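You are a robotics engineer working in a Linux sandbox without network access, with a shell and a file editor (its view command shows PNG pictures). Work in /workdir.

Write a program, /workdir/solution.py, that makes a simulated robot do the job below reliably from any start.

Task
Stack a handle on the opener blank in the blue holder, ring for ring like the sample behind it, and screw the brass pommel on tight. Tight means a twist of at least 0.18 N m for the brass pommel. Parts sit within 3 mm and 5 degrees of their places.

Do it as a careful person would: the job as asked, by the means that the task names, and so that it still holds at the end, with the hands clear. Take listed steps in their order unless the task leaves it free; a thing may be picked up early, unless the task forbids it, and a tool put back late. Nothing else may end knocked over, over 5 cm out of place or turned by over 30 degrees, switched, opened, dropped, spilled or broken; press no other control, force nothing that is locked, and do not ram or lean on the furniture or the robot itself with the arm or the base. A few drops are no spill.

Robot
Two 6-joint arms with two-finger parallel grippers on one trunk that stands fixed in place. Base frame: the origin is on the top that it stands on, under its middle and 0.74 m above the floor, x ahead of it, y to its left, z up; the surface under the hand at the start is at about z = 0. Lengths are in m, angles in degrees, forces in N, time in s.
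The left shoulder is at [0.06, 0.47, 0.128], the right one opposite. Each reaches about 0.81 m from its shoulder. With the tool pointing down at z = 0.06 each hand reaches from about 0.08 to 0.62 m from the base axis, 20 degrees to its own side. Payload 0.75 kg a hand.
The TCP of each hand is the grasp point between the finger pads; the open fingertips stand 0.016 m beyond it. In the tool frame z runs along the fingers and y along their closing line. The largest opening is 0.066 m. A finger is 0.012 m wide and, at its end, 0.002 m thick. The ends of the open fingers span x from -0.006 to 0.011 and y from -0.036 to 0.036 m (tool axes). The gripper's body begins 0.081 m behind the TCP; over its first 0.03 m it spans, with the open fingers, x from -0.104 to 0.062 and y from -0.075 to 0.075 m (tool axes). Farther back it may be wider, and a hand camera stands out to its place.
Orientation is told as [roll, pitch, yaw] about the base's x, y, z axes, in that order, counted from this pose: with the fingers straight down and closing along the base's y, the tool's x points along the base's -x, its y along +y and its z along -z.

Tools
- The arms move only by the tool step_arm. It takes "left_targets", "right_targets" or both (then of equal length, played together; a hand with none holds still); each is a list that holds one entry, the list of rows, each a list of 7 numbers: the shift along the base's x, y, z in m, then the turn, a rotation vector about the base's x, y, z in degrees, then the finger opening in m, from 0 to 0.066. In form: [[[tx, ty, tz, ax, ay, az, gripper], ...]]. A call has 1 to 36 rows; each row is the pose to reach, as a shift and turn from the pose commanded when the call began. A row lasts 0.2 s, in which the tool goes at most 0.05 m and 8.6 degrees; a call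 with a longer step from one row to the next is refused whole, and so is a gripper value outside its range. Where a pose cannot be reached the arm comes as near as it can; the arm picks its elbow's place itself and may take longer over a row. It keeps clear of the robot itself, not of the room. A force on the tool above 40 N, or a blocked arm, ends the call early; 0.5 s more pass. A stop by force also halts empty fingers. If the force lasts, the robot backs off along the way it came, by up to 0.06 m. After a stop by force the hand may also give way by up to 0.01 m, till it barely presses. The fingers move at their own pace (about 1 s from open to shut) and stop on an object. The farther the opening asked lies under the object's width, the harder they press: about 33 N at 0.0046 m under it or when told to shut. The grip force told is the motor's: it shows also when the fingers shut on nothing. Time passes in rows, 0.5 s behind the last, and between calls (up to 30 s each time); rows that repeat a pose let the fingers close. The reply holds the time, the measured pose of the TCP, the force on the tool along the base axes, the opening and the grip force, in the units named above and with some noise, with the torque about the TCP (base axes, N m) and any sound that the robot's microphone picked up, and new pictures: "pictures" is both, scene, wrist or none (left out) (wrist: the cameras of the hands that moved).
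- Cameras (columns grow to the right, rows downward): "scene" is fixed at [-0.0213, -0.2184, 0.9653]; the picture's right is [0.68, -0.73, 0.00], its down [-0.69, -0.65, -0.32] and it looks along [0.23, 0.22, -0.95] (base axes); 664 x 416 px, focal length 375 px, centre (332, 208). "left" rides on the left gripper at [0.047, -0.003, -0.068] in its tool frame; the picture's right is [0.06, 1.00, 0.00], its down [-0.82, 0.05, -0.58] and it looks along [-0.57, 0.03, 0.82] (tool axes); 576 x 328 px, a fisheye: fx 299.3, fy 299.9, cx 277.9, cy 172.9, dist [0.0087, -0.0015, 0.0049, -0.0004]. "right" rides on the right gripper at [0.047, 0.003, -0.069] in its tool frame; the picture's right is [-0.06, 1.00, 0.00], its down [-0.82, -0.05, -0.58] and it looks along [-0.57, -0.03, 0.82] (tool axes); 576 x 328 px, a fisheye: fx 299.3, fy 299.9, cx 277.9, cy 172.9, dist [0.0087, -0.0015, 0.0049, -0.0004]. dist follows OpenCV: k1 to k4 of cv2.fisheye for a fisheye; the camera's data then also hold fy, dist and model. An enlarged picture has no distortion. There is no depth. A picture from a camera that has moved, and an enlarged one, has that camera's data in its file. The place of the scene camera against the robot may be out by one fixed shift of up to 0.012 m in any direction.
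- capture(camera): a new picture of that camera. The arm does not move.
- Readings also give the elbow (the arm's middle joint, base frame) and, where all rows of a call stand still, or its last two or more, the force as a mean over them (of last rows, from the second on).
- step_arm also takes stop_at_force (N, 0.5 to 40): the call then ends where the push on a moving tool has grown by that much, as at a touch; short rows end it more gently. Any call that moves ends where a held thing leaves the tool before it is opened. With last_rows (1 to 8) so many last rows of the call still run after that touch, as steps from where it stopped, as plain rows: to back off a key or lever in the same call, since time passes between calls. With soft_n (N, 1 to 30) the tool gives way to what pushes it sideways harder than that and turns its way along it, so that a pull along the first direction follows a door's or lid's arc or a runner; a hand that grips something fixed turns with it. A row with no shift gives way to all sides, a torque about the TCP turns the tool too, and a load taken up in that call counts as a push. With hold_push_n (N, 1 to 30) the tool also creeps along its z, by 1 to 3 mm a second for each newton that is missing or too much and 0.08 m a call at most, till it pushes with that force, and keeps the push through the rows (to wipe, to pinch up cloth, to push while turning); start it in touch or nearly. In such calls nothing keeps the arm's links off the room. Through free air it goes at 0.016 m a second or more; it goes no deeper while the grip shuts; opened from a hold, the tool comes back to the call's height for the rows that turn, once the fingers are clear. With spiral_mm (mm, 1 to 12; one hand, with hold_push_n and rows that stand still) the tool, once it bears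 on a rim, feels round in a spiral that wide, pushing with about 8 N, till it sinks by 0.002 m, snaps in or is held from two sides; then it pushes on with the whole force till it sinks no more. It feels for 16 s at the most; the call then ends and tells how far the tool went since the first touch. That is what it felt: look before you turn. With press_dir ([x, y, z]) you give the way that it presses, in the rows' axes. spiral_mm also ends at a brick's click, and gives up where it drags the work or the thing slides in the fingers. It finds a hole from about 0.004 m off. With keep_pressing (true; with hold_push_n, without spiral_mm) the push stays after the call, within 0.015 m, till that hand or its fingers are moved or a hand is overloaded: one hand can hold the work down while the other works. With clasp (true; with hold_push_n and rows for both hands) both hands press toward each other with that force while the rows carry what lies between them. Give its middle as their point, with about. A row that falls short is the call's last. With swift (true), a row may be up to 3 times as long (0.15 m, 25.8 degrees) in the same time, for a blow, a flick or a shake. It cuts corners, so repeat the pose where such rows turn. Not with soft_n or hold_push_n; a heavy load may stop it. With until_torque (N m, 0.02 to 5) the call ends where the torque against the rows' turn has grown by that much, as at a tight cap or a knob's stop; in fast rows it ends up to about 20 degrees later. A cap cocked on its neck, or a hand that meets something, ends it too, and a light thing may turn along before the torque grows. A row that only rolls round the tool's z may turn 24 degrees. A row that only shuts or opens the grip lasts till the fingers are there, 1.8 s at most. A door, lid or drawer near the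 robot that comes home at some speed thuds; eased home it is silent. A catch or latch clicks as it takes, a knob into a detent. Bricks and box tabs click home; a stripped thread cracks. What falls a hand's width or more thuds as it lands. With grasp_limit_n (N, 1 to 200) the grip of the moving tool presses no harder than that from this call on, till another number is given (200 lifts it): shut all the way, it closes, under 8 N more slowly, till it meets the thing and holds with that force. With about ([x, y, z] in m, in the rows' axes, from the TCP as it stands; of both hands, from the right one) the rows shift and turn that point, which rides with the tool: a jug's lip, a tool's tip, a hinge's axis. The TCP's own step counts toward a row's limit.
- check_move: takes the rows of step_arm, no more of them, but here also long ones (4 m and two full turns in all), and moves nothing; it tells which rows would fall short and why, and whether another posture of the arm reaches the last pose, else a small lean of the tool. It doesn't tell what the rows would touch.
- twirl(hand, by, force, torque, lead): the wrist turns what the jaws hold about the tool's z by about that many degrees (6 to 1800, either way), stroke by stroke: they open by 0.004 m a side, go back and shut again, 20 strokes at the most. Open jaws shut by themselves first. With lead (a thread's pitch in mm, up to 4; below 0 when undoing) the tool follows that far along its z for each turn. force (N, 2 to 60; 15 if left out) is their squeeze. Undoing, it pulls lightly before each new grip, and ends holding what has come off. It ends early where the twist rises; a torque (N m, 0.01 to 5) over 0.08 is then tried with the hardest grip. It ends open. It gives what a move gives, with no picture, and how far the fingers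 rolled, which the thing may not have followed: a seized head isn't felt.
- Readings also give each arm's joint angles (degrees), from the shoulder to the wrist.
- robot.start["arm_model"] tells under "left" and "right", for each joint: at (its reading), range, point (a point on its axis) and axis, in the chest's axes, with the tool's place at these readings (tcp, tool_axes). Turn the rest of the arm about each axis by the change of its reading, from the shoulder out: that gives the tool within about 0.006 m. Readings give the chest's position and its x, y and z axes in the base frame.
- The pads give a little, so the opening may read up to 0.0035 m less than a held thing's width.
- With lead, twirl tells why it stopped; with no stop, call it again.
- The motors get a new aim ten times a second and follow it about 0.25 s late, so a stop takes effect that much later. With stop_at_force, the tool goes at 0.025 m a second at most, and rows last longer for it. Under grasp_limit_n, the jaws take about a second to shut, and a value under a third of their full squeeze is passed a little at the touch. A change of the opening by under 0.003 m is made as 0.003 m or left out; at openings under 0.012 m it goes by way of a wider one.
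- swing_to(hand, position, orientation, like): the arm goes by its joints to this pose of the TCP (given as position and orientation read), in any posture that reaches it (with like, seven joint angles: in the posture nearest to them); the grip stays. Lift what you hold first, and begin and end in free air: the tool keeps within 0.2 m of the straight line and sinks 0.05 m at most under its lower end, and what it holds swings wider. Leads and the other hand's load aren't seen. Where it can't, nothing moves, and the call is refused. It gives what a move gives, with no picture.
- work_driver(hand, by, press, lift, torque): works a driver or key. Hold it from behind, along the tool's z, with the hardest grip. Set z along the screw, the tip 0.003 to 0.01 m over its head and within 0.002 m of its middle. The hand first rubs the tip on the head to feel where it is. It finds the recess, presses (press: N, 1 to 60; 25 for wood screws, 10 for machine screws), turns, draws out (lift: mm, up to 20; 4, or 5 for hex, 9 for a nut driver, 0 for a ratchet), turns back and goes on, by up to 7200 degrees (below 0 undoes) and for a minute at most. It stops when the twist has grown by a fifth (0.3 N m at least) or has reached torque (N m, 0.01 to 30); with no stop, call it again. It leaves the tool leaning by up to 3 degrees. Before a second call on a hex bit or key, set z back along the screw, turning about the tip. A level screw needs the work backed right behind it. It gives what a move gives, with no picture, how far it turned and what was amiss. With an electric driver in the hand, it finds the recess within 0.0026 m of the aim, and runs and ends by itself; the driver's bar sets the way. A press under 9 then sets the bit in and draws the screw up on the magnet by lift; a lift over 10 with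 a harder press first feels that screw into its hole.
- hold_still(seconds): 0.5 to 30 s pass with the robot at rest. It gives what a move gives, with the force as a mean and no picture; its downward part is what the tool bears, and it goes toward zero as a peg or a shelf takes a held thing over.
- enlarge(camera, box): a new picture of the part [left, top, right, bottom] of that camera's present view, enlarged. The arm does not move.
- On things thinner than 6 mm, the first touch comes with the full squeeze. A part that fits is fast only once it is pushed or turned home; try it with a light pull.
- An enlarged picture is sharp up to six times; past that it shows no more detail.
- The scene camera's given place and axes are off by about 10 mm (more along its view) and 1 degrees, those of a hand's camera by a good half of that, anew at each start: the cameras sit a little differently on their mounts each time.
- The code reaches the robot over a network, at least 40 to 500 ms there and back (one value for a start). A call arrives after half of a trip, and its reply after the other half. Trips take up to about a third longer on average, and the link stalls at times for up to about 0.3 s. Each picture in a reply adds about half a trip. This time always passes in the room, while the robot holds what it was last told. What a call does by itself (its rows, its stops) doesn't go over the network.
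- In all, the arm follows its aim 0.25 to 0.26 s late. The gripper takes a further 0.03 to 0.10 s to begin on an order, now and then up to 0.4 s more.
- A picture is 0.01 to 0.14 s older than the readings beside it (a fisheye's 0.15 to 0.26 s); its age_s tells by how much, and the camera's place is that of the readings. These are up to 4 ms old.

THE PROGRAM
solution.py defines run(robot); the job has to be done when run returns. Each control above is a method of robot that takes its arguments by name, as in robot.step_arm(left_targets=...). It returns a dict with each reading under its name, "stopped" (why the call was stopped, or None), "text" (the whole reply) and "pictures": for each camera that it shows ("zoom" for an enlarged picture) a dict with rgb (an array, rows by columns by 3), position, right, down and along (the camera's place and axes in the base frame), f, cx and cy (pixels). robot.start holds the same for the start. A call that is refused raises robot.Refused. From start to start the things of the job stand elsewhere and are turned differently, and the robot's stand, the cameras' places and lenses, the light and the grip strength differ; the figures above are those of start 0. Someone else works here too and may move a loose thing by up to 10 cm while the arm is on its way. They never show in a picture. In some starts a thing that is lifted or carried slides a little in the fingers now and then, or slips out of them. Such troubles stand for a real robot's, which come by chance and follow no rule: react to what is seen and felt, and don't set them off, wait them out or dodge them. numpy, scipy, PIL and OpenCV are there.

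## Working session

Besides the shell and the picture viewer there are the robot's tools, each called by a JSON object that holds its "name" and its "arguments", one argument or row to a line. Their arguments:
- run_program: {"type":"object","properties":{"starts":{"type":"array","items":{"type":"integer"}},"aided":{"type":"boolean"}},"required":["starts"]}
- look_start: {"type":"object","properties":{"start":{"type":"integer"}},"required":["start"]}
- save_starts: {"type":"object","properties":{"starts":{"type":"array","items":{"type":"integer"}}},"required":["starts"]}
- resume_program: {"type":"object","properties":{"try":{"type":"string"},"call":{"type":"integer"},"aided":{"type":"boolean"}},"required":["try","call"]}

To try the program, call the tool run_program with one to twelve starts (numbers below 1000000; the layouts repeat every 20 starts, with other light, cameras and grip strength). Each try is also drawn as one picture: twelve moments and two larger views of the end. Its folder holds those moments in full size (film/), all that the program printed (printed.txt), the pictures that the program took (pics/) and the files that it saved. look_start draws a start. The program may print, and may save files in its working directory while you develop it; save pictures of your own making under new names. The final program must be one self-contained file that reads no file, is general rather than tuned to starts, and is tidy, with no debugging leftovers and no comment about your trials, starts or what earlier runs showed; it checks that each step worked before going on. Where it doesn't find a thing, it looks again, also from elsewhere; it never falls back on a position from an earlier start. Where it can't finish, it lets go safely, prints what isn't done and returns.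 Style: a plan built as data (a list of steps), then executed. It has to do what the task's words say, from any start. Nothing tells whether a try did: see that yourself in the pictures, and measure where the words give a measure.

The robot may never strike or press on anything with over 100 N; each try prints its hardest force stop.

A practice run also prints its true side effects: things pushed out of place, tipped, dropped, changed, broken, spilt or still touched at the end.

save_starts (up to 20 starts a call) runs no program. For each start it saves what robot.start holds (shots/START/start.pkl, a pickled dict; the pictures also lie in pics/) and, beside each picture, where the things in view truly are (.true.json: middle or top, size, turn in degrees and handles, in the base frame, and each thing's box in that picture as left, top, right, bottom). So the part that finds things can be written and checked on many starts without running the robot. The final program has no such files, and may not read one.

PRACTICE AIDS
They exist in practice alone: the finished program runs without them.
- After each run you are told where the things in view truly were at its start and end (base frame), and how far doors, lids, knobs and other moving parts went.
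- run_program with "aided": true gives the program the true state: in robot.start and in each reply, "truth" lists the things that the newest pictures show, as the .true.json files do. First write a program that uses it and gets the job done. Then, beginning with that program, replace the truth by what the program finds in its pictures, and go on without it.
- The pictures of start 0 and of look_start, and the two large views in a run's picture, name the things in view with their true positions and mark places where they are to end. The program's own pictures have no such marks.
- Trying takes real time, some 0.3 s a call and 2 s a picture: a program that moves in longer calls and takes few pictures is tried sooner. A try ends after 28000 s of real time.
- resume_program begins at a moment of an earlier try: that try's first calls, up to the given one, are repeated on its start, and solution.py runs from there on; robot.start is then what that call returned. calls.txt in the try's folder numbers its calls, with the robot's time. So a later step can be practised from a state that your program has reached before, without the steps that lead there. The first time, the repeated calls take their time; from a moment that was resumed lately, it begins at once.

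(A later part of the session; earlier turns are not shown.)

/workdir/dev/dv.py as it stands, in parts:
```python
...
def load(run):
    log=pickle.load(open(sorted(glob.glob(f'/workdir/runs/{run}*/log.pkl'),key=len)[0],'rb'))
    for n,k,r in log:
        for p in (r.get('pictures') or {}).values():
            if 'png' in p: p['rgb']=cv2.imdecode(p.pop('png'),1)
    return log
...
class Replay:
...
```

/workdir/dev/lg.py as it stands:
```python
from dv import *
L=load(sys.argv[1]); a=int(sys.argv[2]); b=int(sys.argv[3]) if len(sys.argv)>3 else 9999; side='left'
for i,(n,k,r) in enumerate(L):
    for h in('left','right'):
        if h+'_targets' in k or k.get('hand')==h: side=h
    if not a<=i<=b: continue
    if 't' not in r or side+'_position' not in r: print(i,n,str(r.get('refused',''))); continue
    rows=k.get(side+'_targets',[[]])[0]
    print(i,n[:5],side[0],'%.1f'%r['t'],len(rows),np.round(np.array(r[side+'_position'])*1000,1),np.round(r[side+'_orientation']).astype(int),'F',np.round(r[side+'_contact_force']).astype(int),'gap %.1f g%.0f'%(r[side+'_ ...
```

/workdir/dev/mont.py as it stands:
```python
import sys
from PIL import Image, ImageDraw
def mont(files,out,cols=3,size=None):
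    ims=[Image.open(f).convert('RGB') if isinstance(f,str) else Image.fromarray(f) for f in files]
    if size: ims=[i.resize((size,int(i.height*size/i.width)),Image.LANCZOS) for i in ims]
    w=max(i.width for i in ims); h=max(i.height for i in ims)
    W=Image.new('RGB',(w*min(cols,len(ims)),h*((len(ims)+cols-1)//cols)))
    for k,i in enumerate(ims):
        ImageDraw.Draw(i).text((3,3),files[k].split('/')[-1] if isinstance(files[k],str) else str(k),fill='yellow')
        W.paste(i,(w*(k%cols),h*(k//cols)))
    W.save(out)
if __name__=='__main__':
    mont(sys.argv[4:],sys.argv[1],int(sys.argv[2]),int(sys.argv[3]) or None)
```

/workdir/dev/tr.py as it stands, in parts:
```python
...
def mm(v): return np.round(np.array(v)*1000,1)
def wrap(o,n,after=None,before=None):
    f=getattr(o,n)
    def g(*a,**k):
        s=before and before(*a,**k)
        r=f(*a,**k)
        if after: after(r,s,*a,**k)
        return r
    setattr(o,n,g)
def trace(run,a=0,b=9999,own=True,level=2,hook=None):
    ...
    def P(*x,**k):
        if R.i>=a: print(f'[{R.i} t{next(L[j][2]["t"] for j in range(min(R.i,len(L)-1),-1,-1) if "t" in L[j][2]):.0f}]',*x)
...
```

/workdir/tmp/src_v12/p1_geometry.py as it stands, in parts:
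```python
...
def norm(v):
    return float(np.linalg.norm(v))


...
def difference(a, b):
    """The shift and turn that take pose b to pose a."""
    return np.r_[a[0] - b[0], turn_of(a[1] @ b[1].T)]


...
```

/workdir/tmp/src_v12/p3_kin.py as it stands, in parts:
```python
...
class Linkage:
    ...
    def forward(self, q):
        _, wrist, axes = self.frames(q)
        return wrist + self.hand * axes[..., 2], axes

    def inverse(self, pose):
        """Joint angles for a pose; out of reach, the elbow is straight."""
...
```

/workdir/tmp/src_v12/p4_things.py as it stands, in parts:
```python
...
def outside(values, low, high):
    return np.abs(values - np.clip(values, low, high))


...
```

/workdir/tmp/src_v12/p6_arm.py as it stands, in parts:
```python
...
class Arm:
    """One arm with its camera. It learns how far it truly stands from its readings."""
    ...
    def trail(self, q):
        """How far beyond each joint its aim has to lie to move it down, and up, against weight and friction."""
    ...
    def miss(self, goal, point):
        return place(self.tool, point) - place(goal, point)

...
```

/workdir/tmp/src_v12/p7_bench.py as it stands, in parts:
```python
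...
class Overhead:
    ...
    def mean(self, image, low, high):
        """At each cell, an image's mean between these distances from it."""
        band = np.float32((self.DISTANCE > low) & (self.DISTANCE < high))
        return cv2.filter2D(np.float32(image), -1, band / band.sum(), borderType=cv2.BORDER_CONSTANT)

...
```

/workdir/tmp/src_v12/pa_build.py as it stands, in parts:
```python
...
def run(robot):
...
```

```bash
cd /workdir/dev; export OMP_NUM_THREADS=1; cat tr.py; cat > d31.py <<'E'
from dv import *
run_,a,b=sys.argv[1],int(sys.argv[2]),int(sys.argv[3])
L=load(run_); R=Replay(L)
_steer=Arm.steer
def steer(s,goal,point):
    m0=s.miss(goal,point); q0=s.q.copy(); ch=s.linkage.inverse(goal)-s.q
    _steer(s,goal,point)
    if a<=R.i<=b:
        lead=s.told.inverse(s.aim)-s.q; tr=s.trail(s.q)
        print(R.i,s.side[0],'miss',mm(m0),'->',mm(s.miss(goal,point)),'want',np.degrees(ch).round(2),'got',np.degrees(s.q-q0).round(2),'lead-mid',np.degrees(lead-tr.mean(0)).round(2),'slack',np.degrees(tr[1]-tr.mean(0)).round(2) if R.i%10==0 else '', np.degrees(s.q).round(0) if R.i%10==0 else '')
Arm.steer=steer
try: run(R)
except End as e: print('end',e)
E
python3 d31.py 037_start67 480 535
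```

```text
"""tr.py RUN from to : replay the run's own solution with a trace"""
from dv import *
import types,io,contextlib
def module(run,own=True):
    d=sorted(glob.glob(f'/workdir/runs/{run}*/log.pkl'),key=len)[0][:-8]
    src=open(d+'/solution.py').read() if own else ''.join(open(f).read() for f in sorted(glob.glob('/workdir/src/p*.py')))
    if 'import pickle as _pk' in src: src=src[:src.index('import pickle as _pk')]
    src=src.replace("    job = Job(robot)","    global job; job = Job(robot)")
    M=types.ModuleType('m'); sys.modules['m']=M; exec(compile(src,d+'/solution.py','exec'),M.__dict__); return M
def mm(v): return np.round(np.array(v)*1000,1)
def wrap(o,n,after=None,before=None):
    f=getattr(o,n)
    def g(*a,**k):
        s=before and before(*a,**k)
        r=f(*a,**k)
        if after: after(r,s,*a,**k)
        return r
    setattr(o,n,g)
def trace(run,a=0,b=9999,own=True,level=2,hook=None):
    M=module(run,own); L=load(run); R=Replay(L[:b+1])
    def P(*x,**k):
        if R.i>=a: print(f'[{R.i} t{next(L[j][2]["t"] for j in range(min(R.i,len(L)-1),-1,-1) if "t" in L[j][2]):.0f}]',*x)
    M.print=lambda *x:P('!!',*x); M.P=P; M.R=R
    if level>1: wrap(M.Arm,'play',lambda r,s,arm,path,*x,**k:P(' play',arm.side[0],len(path),'err',mm(arm.tool[0]-arm.linkage.forward(path[-1])[0]),'dq',np.degrees(arm.q-path[-1]).round(2),'move',np.degrees(path[-1]-s).round(2)),lambda arm,*x,**k:arm.q)
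    wrap(M.Arm,'settle',lambda r,s,arm,goal,pt,*x:P('settle',r,mm(arm.miss(goal,pt))))
    wrap(M.Job,'inspect',lambda r,s,J,arm,p:P('inspect',arm.side[0],r.kind,mm(r.pose[0]),'tilt %.0f'%degrees_between(r.axis,UP),'drift',mm(arm.drift)))
    wrap(M.Job,'pick',None,lambda J,g,*x:P('PICK',g.arm.side[0],g.part.kind,mm(g.part.pose[0]),'cost %.2f'%g.cost,'tilt %.0f'%degrees_between(-g.pose[1][:,2],UP),'mid',mm(place(invert(g.pose),g.part.pose[0])),'tilts',getattr(g,'tilts',x)))
    wrap(M.Job,'measure_load',lambda r,s,J,arm,v,**k:P('load',mm(arm.load.pose[0]),arm.load.axis.round(2),'was',mm(s.pose[0]),s.axis.round(2)),lambda J,arm,v,**k:arm.load)
    wrap(M.Job,'measure_tip',lambda r,s,J,*x:P('tip',mm(J.rod_end(x[0]) if hasattr(J,'rod_end') else J.bench.tip)))
    wrap(M.Job,'set_down',None,lambda J,arm,*x:P('SET DOWN',arm.side))
    wrap(M.Job,'search',None,lambda J,*x,**k:P('SEARCH',x,k))
    if hasattr(M.Job,'look_closer'): wrap(M.Job,'look_closer',None,lambda J,*x,**k:P('CLOSER',mm(x[0]),x[1]))
    if hook: hook(M,P)
    try: M.run(R)
    except End as e: print('End',e)
    return M,L
if __name__=='__main__':
    A=sys.argv[2:]; trace(sys.argv[1],int(A[0]) if A else 0,int(A[1]) if A[1:] else 9999,level=int(A[2]) if A[2:] else 2)
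stack ring 10 (leather washer): the leather washer doesn't come to rest over the rod
stack ring 10 (leather washer): the leather washer caught on the rod's end
stack ring 11 (leather washer): the fingers didn't get down to the leather washer
stack ring 11 (leather washer): the leather washer caught on the rod's end
stack ring 13 (blue spacer): the fingers didn't get down to the blue spacer
stack ring 13 (blue spacer): the fingers didn't get down to the blue spacer
stack ring 13 (blue spacer): the fingers didn't get down to the blue spacer
stack ring 13 (blue spacer): the fingers didn't get down to the blue spacer
stack ring 13 (blue spacer): the fingers didn't get down to the blue spacer
stack ring 13 (blue spacer): the fingers didn't get down to the blue spacer
482 l miss [1.8 3.6 4.7] -> [1.5 2.4 4.8] want [-0.45  0.59  0.15  0.09 -0.79 -0.45] got [-0.1   0.01 -0.04 -0.   -0.26 -0.8 ] lead-mid [-0.62 -0.77  1.63  0.27 -1.94 -0.04] slack  
483 l miss [1.5 2.4 4.8] -> [0.7 1.2 4.9] want [-0.35  0.58  0.18  0.09 -0.53  0.35] got [-0.14 -0.02  0.   -0.02 -0.29  0.  ] lead-mid [-0.6  -0.75  1.61  0.38 -1.63  0.48] slack  
484 l miss [0.7 1.2 4.9] -> [0.4 1.1 4.9] want [-0.21  0.6   0.18  0.11 -0.24  0.35] got [-0.21 -0.01  0.    0.29  0.01  0.5 ] lead-mid [-0.38 -0.74  1.63  0.19 -1.67  0.23] slack  
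485 l miss [0.4 1.1 4.9] -> [-0.9 -0.3  5.1] want [ 0.01  0.6   0.17 -0.18 -0.24 -0.15] got [-0.01 -0.03  0.01 -0.4  -0.34 -0.1 ] lead-mid [-0.32 -0.71  1.62  0.1  -1.33 -0.19] slack  
486 l miss [-0.9 -0.3  5.1] -> [-0.4 -0.4  5. ] want [ 0.02  0.64  0.16  0.22  0.1  -0.05] got [ 0.05 -0.03  0.06  0.02 -0.1  -0.2 ] lead-mid [-0.25 -0.68  1.61  0.32 -1.29 -0.04] slack  
487 l miss [-0.4 -0.4  5. ] -> [ 0.7 -0.   4.9] want [-0.03  0.67  0.11  0.2   0.2   0.15] got [ 0.01 -0.03  0.05  0.3  -0.05 -0.  ] lead-mid [-0.3  -0.65  1.6   0.21 -1.29  0.28] slack  
screw the pommel down: the hand doesn't come to rest round the pommel
488 l miss [ 0.7 -0.   4.9] -> [ 0.3 -0.4  4.8] want [-0.04  0.69  0.06 -0.11  0.25 -0.04] got [ 0.03 -0.02  0.05 -0.18 -0.12 -0.  ] lead-mid [-0.37 -0.63  1.58 -0.04 -1.21  0.04] slack  
489 l miss [ 0.3 -0.4  4.8] -> [ 0.3 -0.4  4.8] want [-0.07  0.71  0.    0.08  0.37 -0.04] got [0. 0. 0. 0. 0. 0.] lead-mid [-0.44 -0.63  1.6   0.2  -1.24 -0.12] slack  
490 l miss [ 0.3 -0.4  4.8] -> [ 0.3 -0.3  4.8] want [-0.07  0.71  0.    0.08  0.37 -0.04] got [ 0.   -0.01  0.01  0.    0.01 -0.  ] lead-mid [-0.46 -0.63  1.59  0.27 -1.25 -0.17] slack [0.14 0.93 0.45 0.12 0.2  0.13] [ -78.    4.   88.    4.   87. -163.]
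491 l miss [ 0.3 -0.3  4.8] -> [ 0.2 -0.3  4.8] want [-0.07  0.72 -0.01  0.08  0.36 -0.04] got [-0.01 -0.    0.   -0.01  0.    0.  ] lead-mid [-0.45 -0.62  1.6   0.36 -1.27 -0.21] slack  
492 l miss [ 0.2 -0.3  4.8] -> [ 0.2 -0.2  4.9] want [-0.06  0.72 -0.01  0.08  0.36 -0.04] got [ 0.   -0.02  0.01  0.    0.01 -0.  ] lead-mid [-0.45 -0.6   1.6   0.44 -1.29 -0.24] slack  
493 l miss [ 0.2 -0.2  4.9] -> [ 0.2 -0.2  4.9] want [-0.06  0.74 -0.01  0.08  0.34 -0.04] got [ 0.   -0.02  0.02 -0.   -0.03  0.  ] lead-mid [-0.46 -0.59  1.6   0.45 -1.29 -0.28] slack  
screw the pommel down: the hand doesn't come to rest round the pommel
494 l miss [ 0.2 -0.2  4.9] -> [ 0.2 -0.1  4.9] want [-0.06  0.76 -0.04  0.08  0.37 -0.07] got [ 0.   -0.03  0.04  0.   -0.03 -0.2 ] lead-mid [-0.46 -0.56  1.58  0.45 -1.29 -0.15] slack  
495 l miss [ 0.2 -0.1  4.9] -> [0.2 0.  4.9] want [-0.07  0.79 -0.08  0.08  0.4   0.13] got [ 0.   -0.01  0.01  0.    0.01 -0.  ] lead-mid [-0.46 -0.55  1.61  0.45 -1.36  0.26] slack  
496 l miss [0.2 0.  4.9] -> [0.2 0.  4.8] want [-0.07  0.8  -0.09  0.08  0.39  0.13] got [ 0.    0.01  0.01 -0.   -0.    0.4 ] lead-mid [-0.46 -0.56  1.62  0.45 -1.37 -0.  ] slack  
497 l miss [0.2 0.  4.8] -> [0.2 0.1 4.8] want [-0.07  0.79 -0.09  0.08  0.39 -0.27] got [ 0.   -0.01  0.01  0.    0.01 -0.2 ] lead-mid [-0.46 -0.55  1.59  0.45 -1.36 -0.2 ] slack  
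498 l miss [0.2 0.1 4.8] -> [0.2 0.1 4.8] want [-0.07  0.8  -0.1   0.08  0.38 -0.07] got [0. 0. 0. 0. 0. 0.] lead-mid [-0.46 -0.55  1.6   0.45 -1.38 -0.27] slack  
499 l miss [0.2 0.1 4.8] -> [0.2 0.2 4.8] want [-0.07  0.8  -0.1   0.08  0.38 -0.07] got [ 0.   -0.01  0.01  0.    0.01  0.  ] lead-mid [-0.47 -0.54  1.59  0.45 -1.39 -0.34] slack  
screw the pommel down: the hand doesn't come to rest round the pommel
500 l miss [0.2 0.2 4.8] -> [0.5 0.7 3.2] want [-0.07  0.8  -0.11  0.08  0.36 -0.08] got [-0.09  0.95 -0.92  0.26  1.41 -0.5 ] lead-mid [-0.38  0.78  0.76  0.19 -0.85  0.09] slack [0.14 0.93 0.45 0.12 0.2  0.13] [ -78.    5.   87.    4.   88. -163.]
501 l miss [0.5 0.7 3.2] -> [-0.2  0.1  2.4] want [ 0.01 -0.15  0.8  -0.18 -1.05  0.42] got [-0.    0.2  -0.09 -0.2   0.05  0.4 ] lead-mid [-0.3   0.59  1.41 -0.1  -1.31  0.15] slack  
502 l miss [-0.2  0.1  2.4] -> [-0.   0.1  2.3] want [ 0.01 -0.35  0.9   0.02 -1.1   0.02] got [ 0.06  0.01 -0.   -0.07 -0.01  0.2 ] lead-mid [-0.28  0.57  1.16  0.05 -0.97 -0.02] slack  
503 l miss [-0.   0.1  2.3] -> [0.1 0.1 2.3] want [-0.05 -0.36  0.9   0.09 -1.09 -0.18] got [ 0.01  0.   -0.    0.01 -0.   -0.3 ] lead-mid [-0.34  0.57  1.15  0.2  -0.95 -0.  ] slack  
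504 l miss [0.1 0.1 2.3] -> [0.5 0.5 1.9] want [-0.06 -0.36  0.9   0.08 -1.09  0.12] got [-0.07  0.07  0.    0.27  0.12  0.  ] lead-mid [-0.34  0.5   1.14  0.02 -1.07  0.26] slack  
510 l miss [ 0.1 -0.2  2.3] -> [ 0.1 -0.3  2.3] want [-0.01 -0.66  1.27  0.   -1.53 -0.  ] got [-0.    0.01 -0.01 -0.   -0.01 -0.4 ] lead-mid [-0.38  0.37  1.16  0.2  -0.89  0.02] slack [0.14 0.93 0.45 0.12 0.2  0.13] [ -78.    5.   87.    4.   88. -163.]
511 l miss [ 0.1 -0.3  2.3] -> [ 0.1 -0.3  2.2] want [-0.   -0.66  1.28  0.   -1.52  0.4 ] got [ 0.    0.01  0.01 -0.   -0.    0.3 ] lead-mid [-0.38  0.36  1.14  0.21 -0.88  0.23] slack  
512 l miss [ 0.1 -0.3  2.2] -> [ 0.1 -0.2  2.1] want [-0.   -0.67  1.28  0.   -1.51  0.1 ] got [ 0.   -0.02  0.05  0.   -0.03  0.  ] lead-mid [-0.39  0.38  1.08  0.2  -0.83  0.32] slack  
513 l miss [ 0.1 -0.2  2.1] -> [ 0.1 -0.2  2.1] want [-0.01 -0.65  1.23 -0.   -1.49  0.1 ] got [0. 0. 0. 0. 0. 0.] lead-mid [-0.39  0.38  1.11  0.2  -0.86  0.42] slack  
514 l miss [ 0.1 -0.2  2.1] -> [ 0.1 -0.2  2.1] want [-0.01 -0.65  1.23 -0.   -1.49  0.1 ] got [0. 0. 0. 0. 0. 0.] lead-mid [-0.4   0.38  1.11  0.19 -0.86  0.48] slack  
515 l miss [ 0.1 -0.2  2.1] -> [ 0.1 -0.2  2. ] want [-0.01 -0.65  1.23 -0.   -1.49  0.1 ] got [ 0.    0.01  0.01 -0.   -0.    0.  ] lead-mid [-0.4   0.37  1.1   0.19 -0.86  0.48] slack  
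521 l miss [0.2 0.9 2.6] -> [-0.1  0.8  2.6] want [ 0.03 -0.71  1.39 -0.17 -1.96  0.04] got [ 0.04 -0.   -0.01 -0.18 -0.01 -0.5 ] lead-mid [-0.17  0.28  1.2  -0.12 -1.24  0.34] slack  
522 l miss [-0.1  0.8  2.6] -> [-0.4  0.8  2.8] want [-0.01 -0.71  1.4   0.   -1.95  0.54] got [ 0.05 -0.02 -0.   -0.18  0.01  0.5 ] lead-mid [-0.24  0.3   1.21  0.09 -1.25  0.38] slack  
523 l miss [-0.4  0.8  2.8] -> [-0.4  0.7  2.9] want [-0.06 -0.69  1.4   0.18 -1.96  0.04] got [-0.   -0.   -0.02 -0.   -0.01  0.  ] lead-mid [-0.3   0.3   1.25  0.3  -1.27  0.42] slack  
524 l miss [-0.4  0.7  2.9] -> [-0.   0.3  2.8] want [-0.06 -0.69  1.42  0.18 -1.95  0.04] got [ 0.06  0.01  0.   -0.02 -0.11  0.4 ] lead-mid [-0.42  0.28  1.25  0.5  -1.17  0.02] slack  
525 l miss [-0.   0.3  2.8] -> [1.  0.6 2.8] want [-0.12 -0.7   1.42  0.2  -1.84 -0.36] got [-0.  -0.  -0.   0.3 -0.  -0.4] lead-mid [-0.5   0.29  1.24  0.27 -1.14 -0.08] slack  
526 l miss [1.  0.6 2.8] -> [-0.6  0.3  2.7] want [-0.12 -0.7   1.42 -0.1  -1.84  0.04] got [-0.19 -0.    0.02 -0.1   0.01 -0.2 ] lead-mid [-0.31  0.29  1.22 -0.12 -1.16  0.28] slack  
screw the pommel down: the hand doesn't come to rest round the pommel
527 l miss [-0.6  0.3  2.7] -> [1.4 0.3 2.7] want [ 0.08 -0.7   1.41 -0.   -1.85  0.08] got [ 0.34  0.01 -0.   -0.08 -0.11  0.3 ] lead-mid [-0.14  0.27  1.23 -0.04 -1.05  0.07] slack  
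528 l miss [1.4 0.3 2.7] -> [1.4 0.4 2.7] want [-0.26 -0.71  1.41  0.08 -1.74 -0.22] got [ 0.    0.02 -0.03  0.    0.07 -0.3 ] lead-mid [-0.4   0.25  1.24  0.19 -1.09 -0.04] slack  
529 l miss [1.4 0.4 2.7] -> [0.8 0.4 2.9] want [-0.26 -0.74  1.44  0.08 -1.81  0.08] got [-0.09 -0.03  0.01  0.01  0.02  0.1 ] lead-mid [-0.56  0.28  1.2   0.26 -1.08  0.12] slack  
530 l miss [0.8 0.4 2.9] -> [0.8 0.4 2.9] want [-0.17 -0.7   1.43  0.07 -1.83 -0.02] got [0. 0. 0. 0. 0. 0.] lead-mid [-0.56  0.28  1.25  0.33 -1.13  0.05] slack [0.14 0.93 0.45 0.12 0.2  0.13] [ -77.    5.   87.    4.   88. -162.]
531 l miss [0.8 0.4 2.9] -> [0.7 0.5 2.9] want [-0.17 -0.7   1.43  0.07 -1.83 -0.02] got [-0.01  0.02 -0.02 -0.01  0.03  0.  ] lead-mid [-0.55  0.27  1.27  0.4  -1.17 -0.01] slack  
532 l miss [0.7 0.5 2.9] -> [0.7 0.5 2.9] want [-0.16 -0.72  1.45  0.08 -1.87 -0.02] got [0. 0. 0. 0. 0. 0.] lead-mid [-0.55  0.27  1.25  0.44 -1.14 -0.07] slack  
screw the pommel down: the hand doesn't come to rest round the pommel
Not done: screw the pommel down; tighten the pommel; leave the handle upright; compare the handle with the sample
```

```bash
cd /workdir/dev; export OMP_NUM_THREADS=1; cat > d32.py <<'E'
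from tr import *
run_,a,b=sys.argv[1],int(sys.argv[2]),int(sys.argv[3])
def hook(M,P):
    def after(r,s,arm,rows,**k):
        lead=arm.told.inverse(arm.aim)-arm.q; tr=arm.trail(arm.q)
        ex=outside(lead,tr[0],tr[1])*np.sign(lead-tr.mean(0))
        t=M.R.log[M.R.i][2]['text'].split('\n')
        if len(rows)>1 or np.abs(np.degrees(ex)).max()>.3 and M.R.i%5==0: P(arm.side[0],len(rows),'excess',np.degrees(ex).round(2),np.degrees(arm.q).round(0),t[0][:150])
    wrap(M.Arm,'send',after)
trace(run_,a,b,level=1,hook=hook)
E
python3 d32.py 037_start67 195 275 | grep -v "load\|tip\|inspect"
```

```text
[195 t298] l 8 excess [-0.    0.64  0.76  0.45 -1.35 -0.57] [ -80.  -21.  153.   30.   52. -112.] t: 297.9
[200 t302] l 1 excess [-0.21  0.24  0.67  0.36 -1.33 -0.36] [ -80.  -21.  154.   30.   52. -112.] t: 301.9
[200 t302] settle True [0.8 1.1 2.1]
[203 t306] l 6 excess [-0.39 -0.    0.    0.   -0.64 -0.  ] [ -79.  -26.  150.   27.   61. -107.] t: 305.6
[204 t310] l 17 excess [-0.15 -0.04  0.96  0.04 -0.71  0.2 ] [-80.  -6.  98.  11.  68. -20.] t: 309.7
[206 t312] l 6 excess [-0.19  0.    0.85  0.04 -0.56  0.  ] [-81.  -7. 102.  11.  66. -21.] t: 311.9
[210 t315] l 1 excess [-0.25  0.    0.72  0.06 -0.35 -0.  ] [-81.  -7. 102.  11.  66. -20.] t: 315.1
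[212 t317] settle False [ 1.  -1.   2.3]
[212 t317] !! stack ring 10 (leather washer): the leather washer doesn't come to rest over the rod
[213 t319] l 9 excess [-0.02  0.    0.82 -0.   -0.58  0.14] [-75.  -6.  98.  -2.  68.  18.] t: 319.1
[215 t321] l 6 excess [-0.    0.    1.   -0.   -0.84  0.26] [-75.  -7. 102.  -2.  66.  19.] t: 321.3
[220 t325] l 1 excess [-0.26  0.    0.79  0.01 -0.56  0.32] [-75.  -7. 103.  -2.  65.  19.] t: 325.4
[220 t325] settle True [ 0.8 -0.9  3. ]
[221 t327] l 6 excess [-0.06  0.    0.88 -0.09 -0.62  0.32] [-75.  -7. 104.  -2.  64.  19.] t: 327.2
[224 t330] l 5 excess [-0.1  -0.    0.22  0.03 -0.45  0.  ] [-75.  -8.  99.  -2.  69.  19.] t: 329.8
[224 t330] !! stack ring 10 (leather washer): the leather washer caught on the rod's end
[225 t332] l 6 excess [-0.32  0.    0.85  0.25 -0.61 -0.13] [-78.  -6.  99.   4.  67.  -0.] t: 331.6
[227 t334] l 6 excess [-0.08  0.    0.77  0.   -0.57  0.06] [-78.  -8. 103.   5.  65.  -1.] t: 333.8
[229 t335] settle True [ 0.3 -0.7  1.9]
[230 t337] l 5 excess [-0.    0.    0.72 -0.03 -0.57  0.09] [-78.  -8. 105.   5.  63.  -1.] t: 337.0
[233 t340] l 5 excess [-0.16  0.08  0.79  0.   -0.86  0.25] [-78.  -7. 110.   5.  56.  -2.] t: 339.5
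[236 t342] l 4 excess [-0.13 -0.08  1.1  -0.04 -0.54  0.03] [-78. -14. 113.   5.  60.  -2.] t: 342.1
[236 t342] PICK l leather washer [192.2 216.   21.5] cost 0.00 tilt 20 mid [4. 0. 9.] tilts [20, 26, 32, 38, 45, 54, 63]
[237 t344] l 8 excess [-0.    0.34  0.81 -0.12 -1.08  0.53] [-63. -17. 143.   4.  34.  -1.] t: 344.4
[239 t348] l 11 excess [-0.    0.49  0.   -0.44 -0.48  0.8 ] [-51. -14. 140. -18.  42.  63.] t: 347.7
[241 t350] l 7 excess [-0.11  0.77  0.69 -1.1  -1.27  1.57] [-53.  -8. 141. -21.  35.  64.] t: 350.2
[245 t353] l 1 excess [-0.38  0.63  0.44 -0.36 -0.82  0.72] [-53.  -7. 141. -22.  34.  65.] t: 353.4
[247 t355] settle False [-0.3 -0.   2.3]
[249 t357] l 5 excess [ 0.   -0.    0.   -0.21 -0.22  0.53] [-51. -14. 140. -18.  42.  62.] t: 357.4
[249 t357] !! stack ring 11 (leather washer): the fingers didn't get down to the leather washer
[249 t357] SEARCH ('leather washer',) {'thorough': True}
[250 t360] l 9 excess [-0.15 -0.    0.18  0.   -0.39  0.  ] [-54. -28. 119.   4.  88.  39.] t: 359.8
[251 t360] PICK l leather washer [194.6 217.   21.5] cost 0.00 tilt 20 mid [4. 0. 9.] tilts [20, 26, 32, 38, 45, 54, 63]
[252 t364] l 10 excess [-0.25  0.55  0.72 -0.07 -1.22  0.13] [-63. -17. 143.   4.  34.  -1.] t: 363.7
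[254 t367] l 11 excess [-0.4   0.51  0.67  0.85 -0.95 -0.81] [-75. -14. 140.  26.  42. -63.] t: 366.9
[256 t369] l 7 excess [ 0.11  0.71  0.46  0.   -1.28  0.27] [-73.  -8. 141.  30.  35. -67.] t: 369.4
[260 t373] l 1 excess [-0.18  0.52  0.56  0.82 -1.31 -0.62] [-73.  -7. 141.  29.  35. -66.] t: 372.6
[260 t373] settle True [-0.   1.3  1.9]
[263 t376] l 5 excess [-0.12 -0.    0.02  0.07 -0.7   0.03] [-73. -12. 138.  26.  42. -62.] t: 376.1
[264 t379] l 13 excess [-0.05  0.22  0.44 -0.06 -0.43  0.28] [-80.  -6.  99.  11.  68. -20.] t: 379.4
[266 t381] l 5 excess [-0.05  0.    0.7  -0.04 -0.56  0.25] [-81.  -7. 102.  11.  66. -21.] t: 381.4
[267 t382] settle True [ 0.7 -0.3  1.4]
[268 t384] l 5 excess [-0.    0.    1.06 -0.08 -0.95  0.15] [-81.  -7. 104.  11.  64. -21.] t: 383.8
[271 t386] l 5 excess [-0.   -0.08  0.18 -0.   -0.37  0.01] [-81.  -8.  99.  11.  70. -20.] t: 386.4
[271 t386] !! stack ring 11 (leather washer): the leather washer caught on the rod's end
[272 t389] l 9 excess [-0.02  0.    0.84 -0.06 -0.73  0.38] [-75.  -6.  98.  -2.  68.  18.] t: 388.8
[274 t391] l 6 excess [-0.    0.    0.64 -0.3  -0.51  0.71] [-74.  -8. 103.  -2.  66.  19.] t: 391.1
[275 t392] l 1 excess [-0.    0.    0.62 -0.55 -0.55  0.86] [-75.  -8. 103.  -2.  66.  19.] t: 391.9
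[275 t392] settle True [ 0.8 -0.1  2.2]
End 276 step_arm
```

```bash
cd /workdir/dev; export OMP_NUM_THREADS=1; python3 d32.py 037_start67 0 196 | grep -v "load\|tip\|inspect" | grep " l \|!!" | cut -c1-130; python3 - <<'E'
from dv import *
L=load('037_start67')
import collections
seen=collections.Counter()
for i,(n,k,r) in enumerate(L):
    for line in r.get('text','').split('\n'):
        key=line.split(':')[0]
        seen[key]+=1
        if seen[key]==1 and i>0: print(i,n,line[:200])
E
```

```text
[3 t3] l 5 excess [ 0.02 -0.14  0.1   0.   -0.    0.  ] [ -0. -24.  98.   0. 106.   0.] t: 3.4
[5 t8] l 20 excess [-0.06 -0.01  0.   -0.   -0.16  0.  ] [-53. -34. 110.  -0. 104.  55.] t: 8.4
[7 t13] l 11 excess [-0.11  0.   -0.    0.06 -0.   -0.24] [-78. -11.  92.   3.  99.  -2.] t: 12.7
[9 t16] l 10 excess [-0.02 -0.    0.    0.   -0.   -0.18] [-91. -35. 127.   4.  88. -53.] t: 15.7
[11 t21] l 13 excess [ 0.    0.07 -0.11 -0.    0.    0.1 ] [  0. -24.  99.  -0. 106.  -0.] t: 20.8
[21 t40] PICK l brass ferrule [118.3 252.6  22.5] cost 0.00 tilt 20 mid [4. 0. 8.] tilts [20, 26, 32, 38, 45, 54, 63]
[23 t48] l 14 excess [-0.18 -0.    0.    0.03 -0.   -0.07] [-76. -31. 154.   4.  37.  -0.] t: 48.0
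[25 t51] l 11 excess [ 0.    0.   -0.   -0.06  0.    0.  ] [-60. -25. 150. -18.  45.  67.] t: 51.3
[27 t54] l 7 excess [ 0.06  0.16  0.   -0.6  -0.    0.54] [-63. -18. 152. -22.  35.  69.] t: 53.8
[30 t58] l 6 excess [ 0.   -0.05 -0.   -0.    0.02 -0.08] [-63. -23. 149. -18.  42.  64.] t: 57.7
[31 t62] l 16 excess [-0.    0.11  0.    0.   -0.   -0.  ] [-80.  -6.  99.  11.  68. -20.] t: 61.6
[33 t64] l 5 excess [-0.    0.    0.02  0.04 -0.   -0.04] [-81.  -7. 104.  11.  65. -20.] t: 63.7
[34 t65] l 5 excess [-0.    0.    0.    0.15 -0.   -0.3 ] [-81.  -7. 106.  11.  63. -20.] t: 65.3
[36 t68] l 10 excess [ 0.    0.    0.23  0.   -0.39 -0.04] [-81.  -2. 117.  12.  47. -23.] t: 68.1
[39 t71] l 4 excess [-0.   -0.09  0.21  0.05  0.   -0.21] [-83.  -9. 123.  13.  48. -25.] t: 70.6
[39 t71] PICK l black spacer [173.6 271.4  19.5] cost 0.00 tilt 20 mid [ 4. -0. 12.] tilts [20, 26, 32, 38, 45, 54, 63]
[40 t73] l 7 excess [-0.03 -0.02  0.    0.23 -0.   -0.51] [-61. -31. 154.   4.  36.   0.] t: 72.8
[42 t76] l 11 excess [ 0.23  0.03  0.   -0.59 -0.    0.64] [-45. -25. 150. -18.  44.  66.] t: 76.0
[44 t78] l 7 excess [-0.    0.    0.09 -0.28 -0.01  0.23] [-48. -17. 152. -22.  35.  68.] t: 78.4
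[45 t79] l 1 excess [ 0.2   0.    0.2  -0.46 -0.    0.22] [-49. -17. 152. -22.  34.  69.] t: 79.2
[47 t82] l 6 excess [-0.16 -0.   -0.17  0.52  0.37 -1.04] [-48. -22. 149. -18.  42.  64.] t: 82.2
[48 t86] l 15 excess [-0.01 -0.    0.    0.01 -0.    0.  ] [-80.  -6. 100.  11.  67. -20.] t: 85.8
[50 t88] l 5 excess [-0.    0.    0.    0.   -0.13  0.  ] [-81.  -7. 104.  12.  65. -21.] t: 87.8
[51 t89] l 5 excess [ 0.11  0.    0.12 -0.   -0.01  0.  ] [-81.  -7. 105.  12.  63. -21.] t: 89.4
[53 t92] l 10 excess [ 0.    0.06  0.01  0.24 -0.   -0.2 ] [-81.  -2. 118.  13.  46. -24.] t: 92.2
[56 t95] l 4 excess [-0.   -0.    0.18  0.01 -0.   -0.11] [-84.  -9. 123.  14.  49. -26.] t: 94.7
[56 t95] PICK l red spacer [ 81.7 178.8  19.5] cost 0.00 tilt 20 mid [ 4.  0. 12.] tilts [20, 26, 32, 38, 45, 54, 63]
[57 t97] l 7 excess [-0.    0.23  0.   -0.01 -0.13  0.03] [-87. -16. 143.   4.  33.  -0.] t: 96.9
[59 t100] l 11 excess [ 0.4   0.25  0.   -0.72  0.    0.89] [-75. -12. 139. -18.  41.  62.] t: 100.0
[61 t102] l 6 excess [-0.14  0.    0.04  0.   -0.03 -0.33] [-77.  -6. 140. -22.  34.  66.] t: 102.2
[64 t106] l 5 excess [ 0.   -0.07 -0.05  0.    0.29 -0.  ] [-77. -10. 138. -18.  40.  60.] t: 105.8
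[65 t110] l 16 excess [ 0.   -0.01  0.    0.   -0.   -0.  ] [-81.  -6. 100.  11.  67. -20.] t: 109.6
[67 t112] l 5 excess [-0.  0.  0.  0. -0. -0.] [-81.  -7. 104.  11.  65. -21.] t: 111.6
[68 t113] l 5 excess [ 0.    0.    0.17  0.   -0.29 -0.  ] [-81.  -7. 105.  11.  64. -21.] t: 113.2
[70 t116] l 10 excess [-0.    0.    0.16  0.   -0.14 -0.  ] [-81.  -2. 117.  13.  47. -24.] t: 116.0
[73 t118] l 4 excess [-0.01 -0.17  0.22  0.02  0.   -0.09] [-84.  -9. 122.  14.  50. -26.] t: 118.5
[74 t122] l 14 excess [ 0.03 -0.   -0.24 -0.07  0.14 -0.04] [ -0. -24.  99.   0. 106.   0.] t: 122.1
[147 t224] PICK l maple sleeve [314.9 196.3  10. ] cost 0.48 tilt 20 mid [ 4.  0. 11.] tilts [20, 26, 32, 38, 45, 54, 63]
[149 t231] l 13 excess [-0.02  0.    0.   -0.08  0.    0.07] [-48.   0. 128.   4.  31.  -1.] t: 231.4
[151 t234] l 10 excess [ 0.14  0.06  0.   -0.26 -0.    0.29] [-40.   3. 124. -17.  40.  59.] t: 234.4
[153 t237] l 6 excess [ 0.    0.    0.   -0.68 -0.17  0.67] [-41.   9. 124. -19.  34.  60.] t: 236.6
[156 t240] l 5 excess [ 0.   -0.1  -0.   -0.2   0.12  0.02] [-41.   5. 122. -17.  39.  57.] t: 240.2
[157 t244] l 14 excess [-0.09 -0.    0.    0.33 -0.02 -0.22] [-80.  -6.  99.  10.  68. -19.] t: 243.6
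[159 t246] l 5 excess [-0.    0.    0.    0.06  0.   -0.17] [-81.  -7. 103.  12.  66. -21.] t: 245.7
[161 t248] l 5 excess [ 0.    0.    0.    0.02 -0.    0.  ] [-81.  -7. 104.  12.  64. -21.] t: 248.1
[163 t250] l 7 excess [-0.    0.08  0.   -0.   -0.    0.04] [-81.  -5. 113.  13.  53. -24.] t: 250.3
[166 t253] l 4 excess [-0.06 -0.12  0.21  0.04  0.   -0.34] [-84. -11. 118.  13.  55. -25.] t: 252.8
[166 t253] PICK l copper ring [ 44.6 289.3  19.5] cost 0.24 tilt 20 mid [ 4.  0. 12.] tilts [20, 26, 32, 38, 45, 54, 63]
[167 t256] l 12 excess [ 0.18  0.12  0.02 -0.38 -0.    0.3 ] [-79. -41. 159. -13.  48.  50.] t: 256.0
[169 t260] l 17 excess [-0.  0.  0. -0. -0.  0.] [-112.  -41.  159.   21.   48.  -50.] t: 260.4
[171 t263] l 8 excess [-0.    0.5   0.12  0.58 -0.33 -0.42] [-107.  -33.  161.   23.   36.  -50.] t: 263.0
[175 t266] l 1 excess [-0.46  1.12  0.58  1.27 -1.17 -0.89] [-107.  -32.  161.   23.   36.  -50.] t: 266.4
[176 t268] l 7 excess [-0.55  0.    0.    0.42 -0.46 -0.28] [-107.  -39.  156.   19.   46.  -45.] t: 268.4
[177 t271] l 12 excess [ 0.    0.    0.66 -0.   -0.42  0.06] [-80.  -6.  99.  11.  68. -20.] t: 271.4
[179 t273] l 5 excess [-0.02  0.    0.75  0.   -0.62  0.04] [-81.  -7. 102.  11.  66. -21.] t: 273.4
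[180 t274] l 1 excess [-0.    0.    0.79 -0.06 -0.61  0.34] [-81.  -7. 102.  11.  66. -21.] t: 274.2
[183 t278] l 6 excess [-0.08  0.02  0.73  0.   -0.68  0.18] [-81.  -7. 104.  11.  64. -21.] t: 277.6
[186 t280] l 6 excess [-0.19  0.04  0.91  0.15 -0.96 -0.  ] [-81.  -6. 110.  12.  57. -22.] t: 280.3
[189 t283] l 4 excess [-0.35 -0.    0.9   0.36 -0.34 -0.21] [-83. -13. 114.  12.  60. -24.] t: 283.0
[189 t283] PICK l leather washer [155.1 326.6  21.5] cost 0.72 tilt 20 mid [ 4. -0.  9.] tilts [20, 26, 32, 38, 45, 54, 63]
[190 t288] l 19 excess [-0.    0.75  0.67 -0.29 -1.18  0.79] [-30. -27. 150. -18.  61. 110.] t: 287.7
[192 t294] l 26 excess [-0.37  0.14  1.12  0.3  -1.29 -0.44] [ -84.  -33.  140.   24.   77. -104.] t: 293.9
[193 t295] l 4 excess [-0.26  0.53  0.86  0.65 -1.44 -0.62] [ -84.  -26.  150.   26.   62. -111.] t: 295.3
[195 t298] l 8 excess [-0.    0.64  0.76  0.45 -1.35 -0.57] [ -80.  -21.  153.   30.   52. -112.] t: 297.9
3 step_arm left joints allow a turn about the tool's z of: [170.0, -170.0]
4 capture taken
5 step_arm left_mean force: [2.7, -3.15, 4.48]
5 step_arm right_mean force: [-0.26, -0.32, -0.4]
6 enlarge 1.43 times; it has an f, cx and cy of its own
8 enlarge 3.82 times; it has an f, cx and cy of its own
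12 step_arm right joints allow a turn about the tool's z of: [120.0, -220.0]
15 enlarge 3.83 times; it has an f, cx and cy of its own
19 enlarge 1.61 times; it has an f, cx and cy of its own
24 enlarge 2.32 times; it has an f, cx and cy of its own
32 enlarge 2.45 times; it has an f, cx and cy of its own
35 enlarge 2.93 times; it has an f, cx and cy of its own
38 enlarge 2.82 times; it has an f, cx and cy of its own
52 enlarge 2.91 times; it has an f, cx and cy of its own
55 enlarge 2.86 times; it has an f, cx and cy of its own
72 enlarge 2.89 times; it has an f, cx and cy of its own
76 enlarge 2.33 times; it has an f, cx and cy of its own
88 enlarge 2.88 times; it has an f, cx and cy of its own
91 enlarge 2.83 times; it has an f, cx and cy of its own
109 enlarge 2.87 times; it has an f, cx and cy of its own
124 enlarge 2.90 times; it has an f, cx and cy of its own
165 enlarge 2.99 times; it has an f, cx and cy of its own
188 enlarge 2.85 times; it has an f, cx and cy of its own
421 enlarge 2.84 times; it has an f, cx and cy of its own
509 enlarge 2.92 times; it has an f, cx and cy of its own
```

```bash
cd /workdir/dev; export OMP_NUM_THREADS=1; python3 d31.py 037_start67 165 176 | head -8; python3 lg.py 037_start67 167 178; python3 - <<'E'
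from dv import *
L=load('037_start67')
print(L[174][2]['text']); print([k for k in L[174][2]])
for i in range(171,177): print(i,np.array(L[i][1]['left_targets'][0]).round(4)[-1], L[i][2]['left_joint angles'])
print(L[0][2]['arm_model']['left'])
E
```

```text
172 l miss [-0.3 -0.1  1.6] -> [-0.3 -0.1  1.4] want [-0.2   0.5   0.12  0.58 -0.33 -0.42] got [-0.04  0.09 -0.01  0.08 -0.01 -0.1 ] lead-mid [-0.3   1.22  0.7   0.88 -0.81 -0.7 ] slack  
173 l miss [-0.3 -0.1  1.4] -> [-0.2 -0.1  1.3] want [-0.16  0.41  0.13  0.51 -0.32 -0.32] got [ 0.03  0.03  0.    0.02 -0.02 -0.1 ] lead-mid [-0.48  1.18  0.83  0.86 -0.79 -0.6 ] slack  
174 l miss [-0.2 -0.1  3.3] -> [-0.2  0.   3.2] want [-0.18  0.86  0.37  0.83 -0.98 -0.64] got [-0.01  0.01  0.01 -0.01 -0.    0.  ] lead-mid [-0.57  1.66  1.05  1.2  -1.47 -1.02] slack  
stack ring 10 (leather washer): the leather washer doesn't come to rest over the rod
stack ring 10 (leather washer): the leather washer caught on the rod's end
stack ring 11 (leather washer): the fingers didn't get down to the leather washer
stack ring 11 (leather washer): the leather washer caught on the rod's end
stack ring 13 (blue spacer): the fingers didn't get down to the blue spacer
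167 step_ l 256.0 12 [ 58.6 300.5  63.6] [   3  -18 -122] F [-1  2  6] gap 40.5 g0  []
168 enlarge 
169 step_ l 260.4 17 [ 47.  292.4  70.2] [  3 -23 -75] F [0 2 4] gap 40.5 g0  []
170 enlarge 
171 step_ l 263.0 8 [ 50.3 281.7  40.8] [  2 -22 -75] F [-2  1  5] gap 40.5 g0  []
172 step_ l 263.8 1 [ 50.3 281.7  40.6] [  2 -22 -75] F [-2  1  5] gap 40.5 g0  []
173 step_ l 264.6 1 [ 50.4 281.7  40.5] [  2 -22 -75] F [-2  1  5] gap 40.5 g0  []
174 step_ l 265.4 1 [ 50.4 281.8  40.4] [  2 -22 -75] F [-2  1  5] gap 40.5 g0  []
175 step_ l 266.4 1 [ 50.1 281.9  40.3] [  2 -22 -74] F [-2  2  5] gap 24.8 g22  []
176 step_ l 268.4 7 [ 52.9 280.9  75.5] [  2 -22 -73] F [ 1 -2 -6] gap 24.8 g22  []
177 step_ l 271.4 12 [160.   88.2 235.2] [  4 -22 -64] F [0 0 4] gap 24.8 g22  []
178 enlarge 
t: 265.4
left_position: [0.0504, 0.2818, 0.0404]
left_orientation: [2.1, -22.0, -74.7]
left_contact_force: [-2.0, 0.8, 5.0]
left_wrist_torque: [0.39, -0.17, 0.22]
left_finger_gap: 0.0405
left_gripper_force: 0.1
left_joint angles: [107.1, -32.4, 0.0, 161.1, -23.2, 35.9, 49.8]
left_elbow: [0.0921, 0.5759, 0.413]
right_position: [0.2767, -0.4703, 0.3081]
right_orientation: [0.0, 0.0, -0.2]
right_contact_force: [1.6, -0.1, 0.6]
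right_wrist_torque: [0.01, -0.02, 0.05]
right_finger_gap: 0.0405
right_gripper_force: 0.1
right_joint angles: [-0.1, -24.8, 0.0, 98.9, 0.0, 106.0, 0.1]
right_elbow: [-0.012, -0.47, 0.4249]
left joints allow a turn about the tool's z of: [0.0, -30.0]
chest position: [-0.0, 0.0, 0.1279]
chest axes: [[1.0, 0.0, 0.0], [0.0, 1.0, 0.0], [0.0, 0.0, 1.0]]
['stopped', 'text', 't', 'left_position', 'left_orientation', 'left_contact_force', 'left_wrist_torque', 'left_finger_gap', 'left_gripper_force', 'left_joint angles', 'left_elbow', 'right_position', 'right_orientation', 'right_contact_force', 'right_wrist_torque', 'right_finger_gap', 'right_gripper_force', 'right_joint angles', 'right_elbow', "left joints allow a turn about the tool's z of", 'chest position', 'chest axes', 'pictures']
171 [ 0.0044 -0.0106 -0.0315  0.4334  0.4    -0.4269  0.042 ] [107.1, -32.5, 0.0, 161.1, -23.1, 35.9, 49.6]
172 [-0.0007  0.0003 -0.0011  0.0659 -0.0771 -0.2861  0.042 ] [107.1, -32.4, 0.0, 161.1, -23.2, 35.9, 49.7]
173 [-0.0003  0.0008 -0.0006  0.1215 -0.0383 -0.1564  0.042 ] [107.1, -32.4, 0.0, 161.1, -23.2, 35.9, 49.8]
174 [-0.0005  0.0001 -0.002   0.0179  0.0405 -0.1379  0.042 ] [107.1, -32.4, 0.0, 161.1, -23.2, 35.9, 49.8]
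175 [0. 0. 0. 0. 0. 0. 0.] [107.1, -32.4, 0.0, 161.1, -23.0, 35.8, 49.8]
176 [ 0.0008 -0.0057  0.0435 -1.8816  0.5943  1.4381  0.    ] [106.5, -39.0, 0.0, 156.5, -19.0, 46.2, 44.8]
{'at': [21.43, -20.65, 0.0, 95.82, 0.11, 105.28, 21.34], 'range': [[-175.0, 175.0], [-104.0, 70.0], [0.0, 0.0], [2.0, 178.0], [-175.0, 175.0], [-105.0, 126.0], [-175.0, 175.0]], 'point': [[0.06, 0.47, -0.048], [0.06, 0.47, 0.0], [0.06, 0.47, 0.0], [0.0134, 0.4883, 0.3018], [0.1934, 0.4176, 0.3529], [0.2834, 0.3823, 0.3785], [0.2825, 0.3824, 0.2738]], 'axis': [[0.0, 0.0, -1.0], [0.3654, 0.9308, 0.0], [0.0, 0.0, 0.0], [0.3654, 0.9308, 0.0], [-0.8999, 0.3533, -0.2559], [0.3659, 0.9307, -0.0018], [0.008, -0.0012, 1.0]], 'slides': [False, False, False, False, False, False, False], 'tcp': [0.2818, 0.3826, 0.1788], 'tool_axes': [[-1.0, 0.0013, 0.0072], [0.0014, 1.0, 0.0012], [-0.0072, 0.0012, -1.0]]}
```

```bash
cd /workdir/dev; export OMP_NUM_THREADS=1; cat > d33.py <<'E'
from tr import *
import io,contextlib
out={}
for run_ in sys.argv[2:]:
    rows=[]
    def hook(M,P):
        def before(arm,path,*a,**k):
            lead=arm.told.inverse(arm.aim)-arm.q; tr=arm.trail(arm.q)
            d=difference(arm.aim,arm.told.forward(arm.q+lead.clip(*tr)))
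            rows.append((M.R.i,arm.side=='left',len(path),norm(d[:3])*1000,np.degrees(norm(d[3:])),*np.degrees(lead-lead.clip(*tr)),*np.degrees(arm.q)))
        wrap(M.Arm,'play',None,before)
    with contextlib.redirect_stdout(io.StringIO()): trace(run_,0,9999,level=1,hook=hook)
    out[run_]=np.array(rows); X=out[run_]
    print(run_,len(X),'pos',np.percentile(X[:,3],[50,90,99,100]).round(1),'j2',np.percentile(abs(X[:,7]),[50,90,99,100]).round(2),'j4',np.percentile(abs(X[:,9]),[50,90,99,100]).round(2),'j1',np.percentile(abs(X[:,6]),[50,90,99,100]).round(2),'maxelbow %.0f'%X[:,13].max(),flush=True)
pickle.dump(out,open(f'../tmp/d33_{sys.argv[1]}.pkl','wb'))
E
(python3 d33.py a 037_start61 037_start63 037_start67 037_start68 037_start69 037_start72 > ../tmp/d33a.txt &  python3 d33.py b 037_start73 037_start74 037_start76 037_start77 037_start79 036_start23 > ../tmp/d33b.txt; wait); cat ../tmp/d33?.txt
```

```text
037_start61 209 pos [0.6 1.3 2.2 6.9] j2 [0.   0.19 0.4  0.44] j4 [0.   0.19 0.49 0.72] j1 [0.   0.18 0.31 0.39] maxelbow 156
037_start63 199 pos [0.7 1.6 2.9 4. ] j2 [0.   0.24 0.58 0.65] j4 [0.   0.24 0.47 0.57] j1 [0.   0.14 0.34 0.4 ] maxelbow 157
037_start67 361 pos [3.8 5.8 6.4 7.3] j2 [0.52 0.88 1.18 1.38] j4 [0.57 1.35 1.57 1.75] j1 [0.02 0.63 0.87 1.18] maxelbow 161
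037_start68 193 pos [0.7 1.7 2.3 2.5] j2 [0.   0.2  0.44 0.53] j4 [0.   0.27 0.44 0.57] j1 [0.   0.21 0.39 0.51] maxelbow 155
037_start69 209 pos [0.6 1.5 2.7 3.9] j2 [0.   0.22 0.49 0.96] j4 [0.   0.21 0.55 0.64] j1 [0.   0.19 0.36 0.52] maxelbow 159
037_start72 215 pos [0.9 2.4 4.1 5.5] j2 [0.   0.32 0.65 0.77] j4 [0.   0.26 0.57 0.65] j1 [0.   0.28 0.48 0.54] maxelbow 151
037_start73 197 pos [0.7 1.7 3.2 4.5] j2 [0.   0.18 0.51 0.68] j4 [0.   0.2  0.43 0.58] j1 [0.   0.24 0.46 0.61] maxelbow 156
037_start74 222 pos [0.7 1.9 2.8 3.8] j2 [0.   0.27 0.54 0.76] j4 [0.   0.31 0.45 0.59] j1 [0.   0.18 0.35 0.41] maxelbow 158
037_start76 214 pos [0.8 2.  3.3 3.9] j2 [0.   0.28 0.56 0.7 ] j4 [0.   0.25 0.4  0.53] j1 [0.   0.14 0.45 0.49] maxelbow 160
037_start77 192 pos [0.8 1.8 2.8 5. ] j2 [0.   0.23 0.65 0.94] j4 [0.   0.23 0.52 0.68] j1 [0.03 0.22 0.35 0.39] maxelbow 156
037_start79 220 pos [0.8 2.2 3.3 4.3] j2 [0.   0.17 0.45 1.41] j4 [0.   0.28 0.65 0.95] j1 [0.   0.22 0.59 0.94] maxelbow 158
036_start23 206 pos [0.9 2.3 5.3 5.4] j2 [0.01 0.34 0.57 1.16] j4 [0.   0.28 0.46 0.89] j1 [0.   0.26 0.83 0.83] maxelbow 157
```

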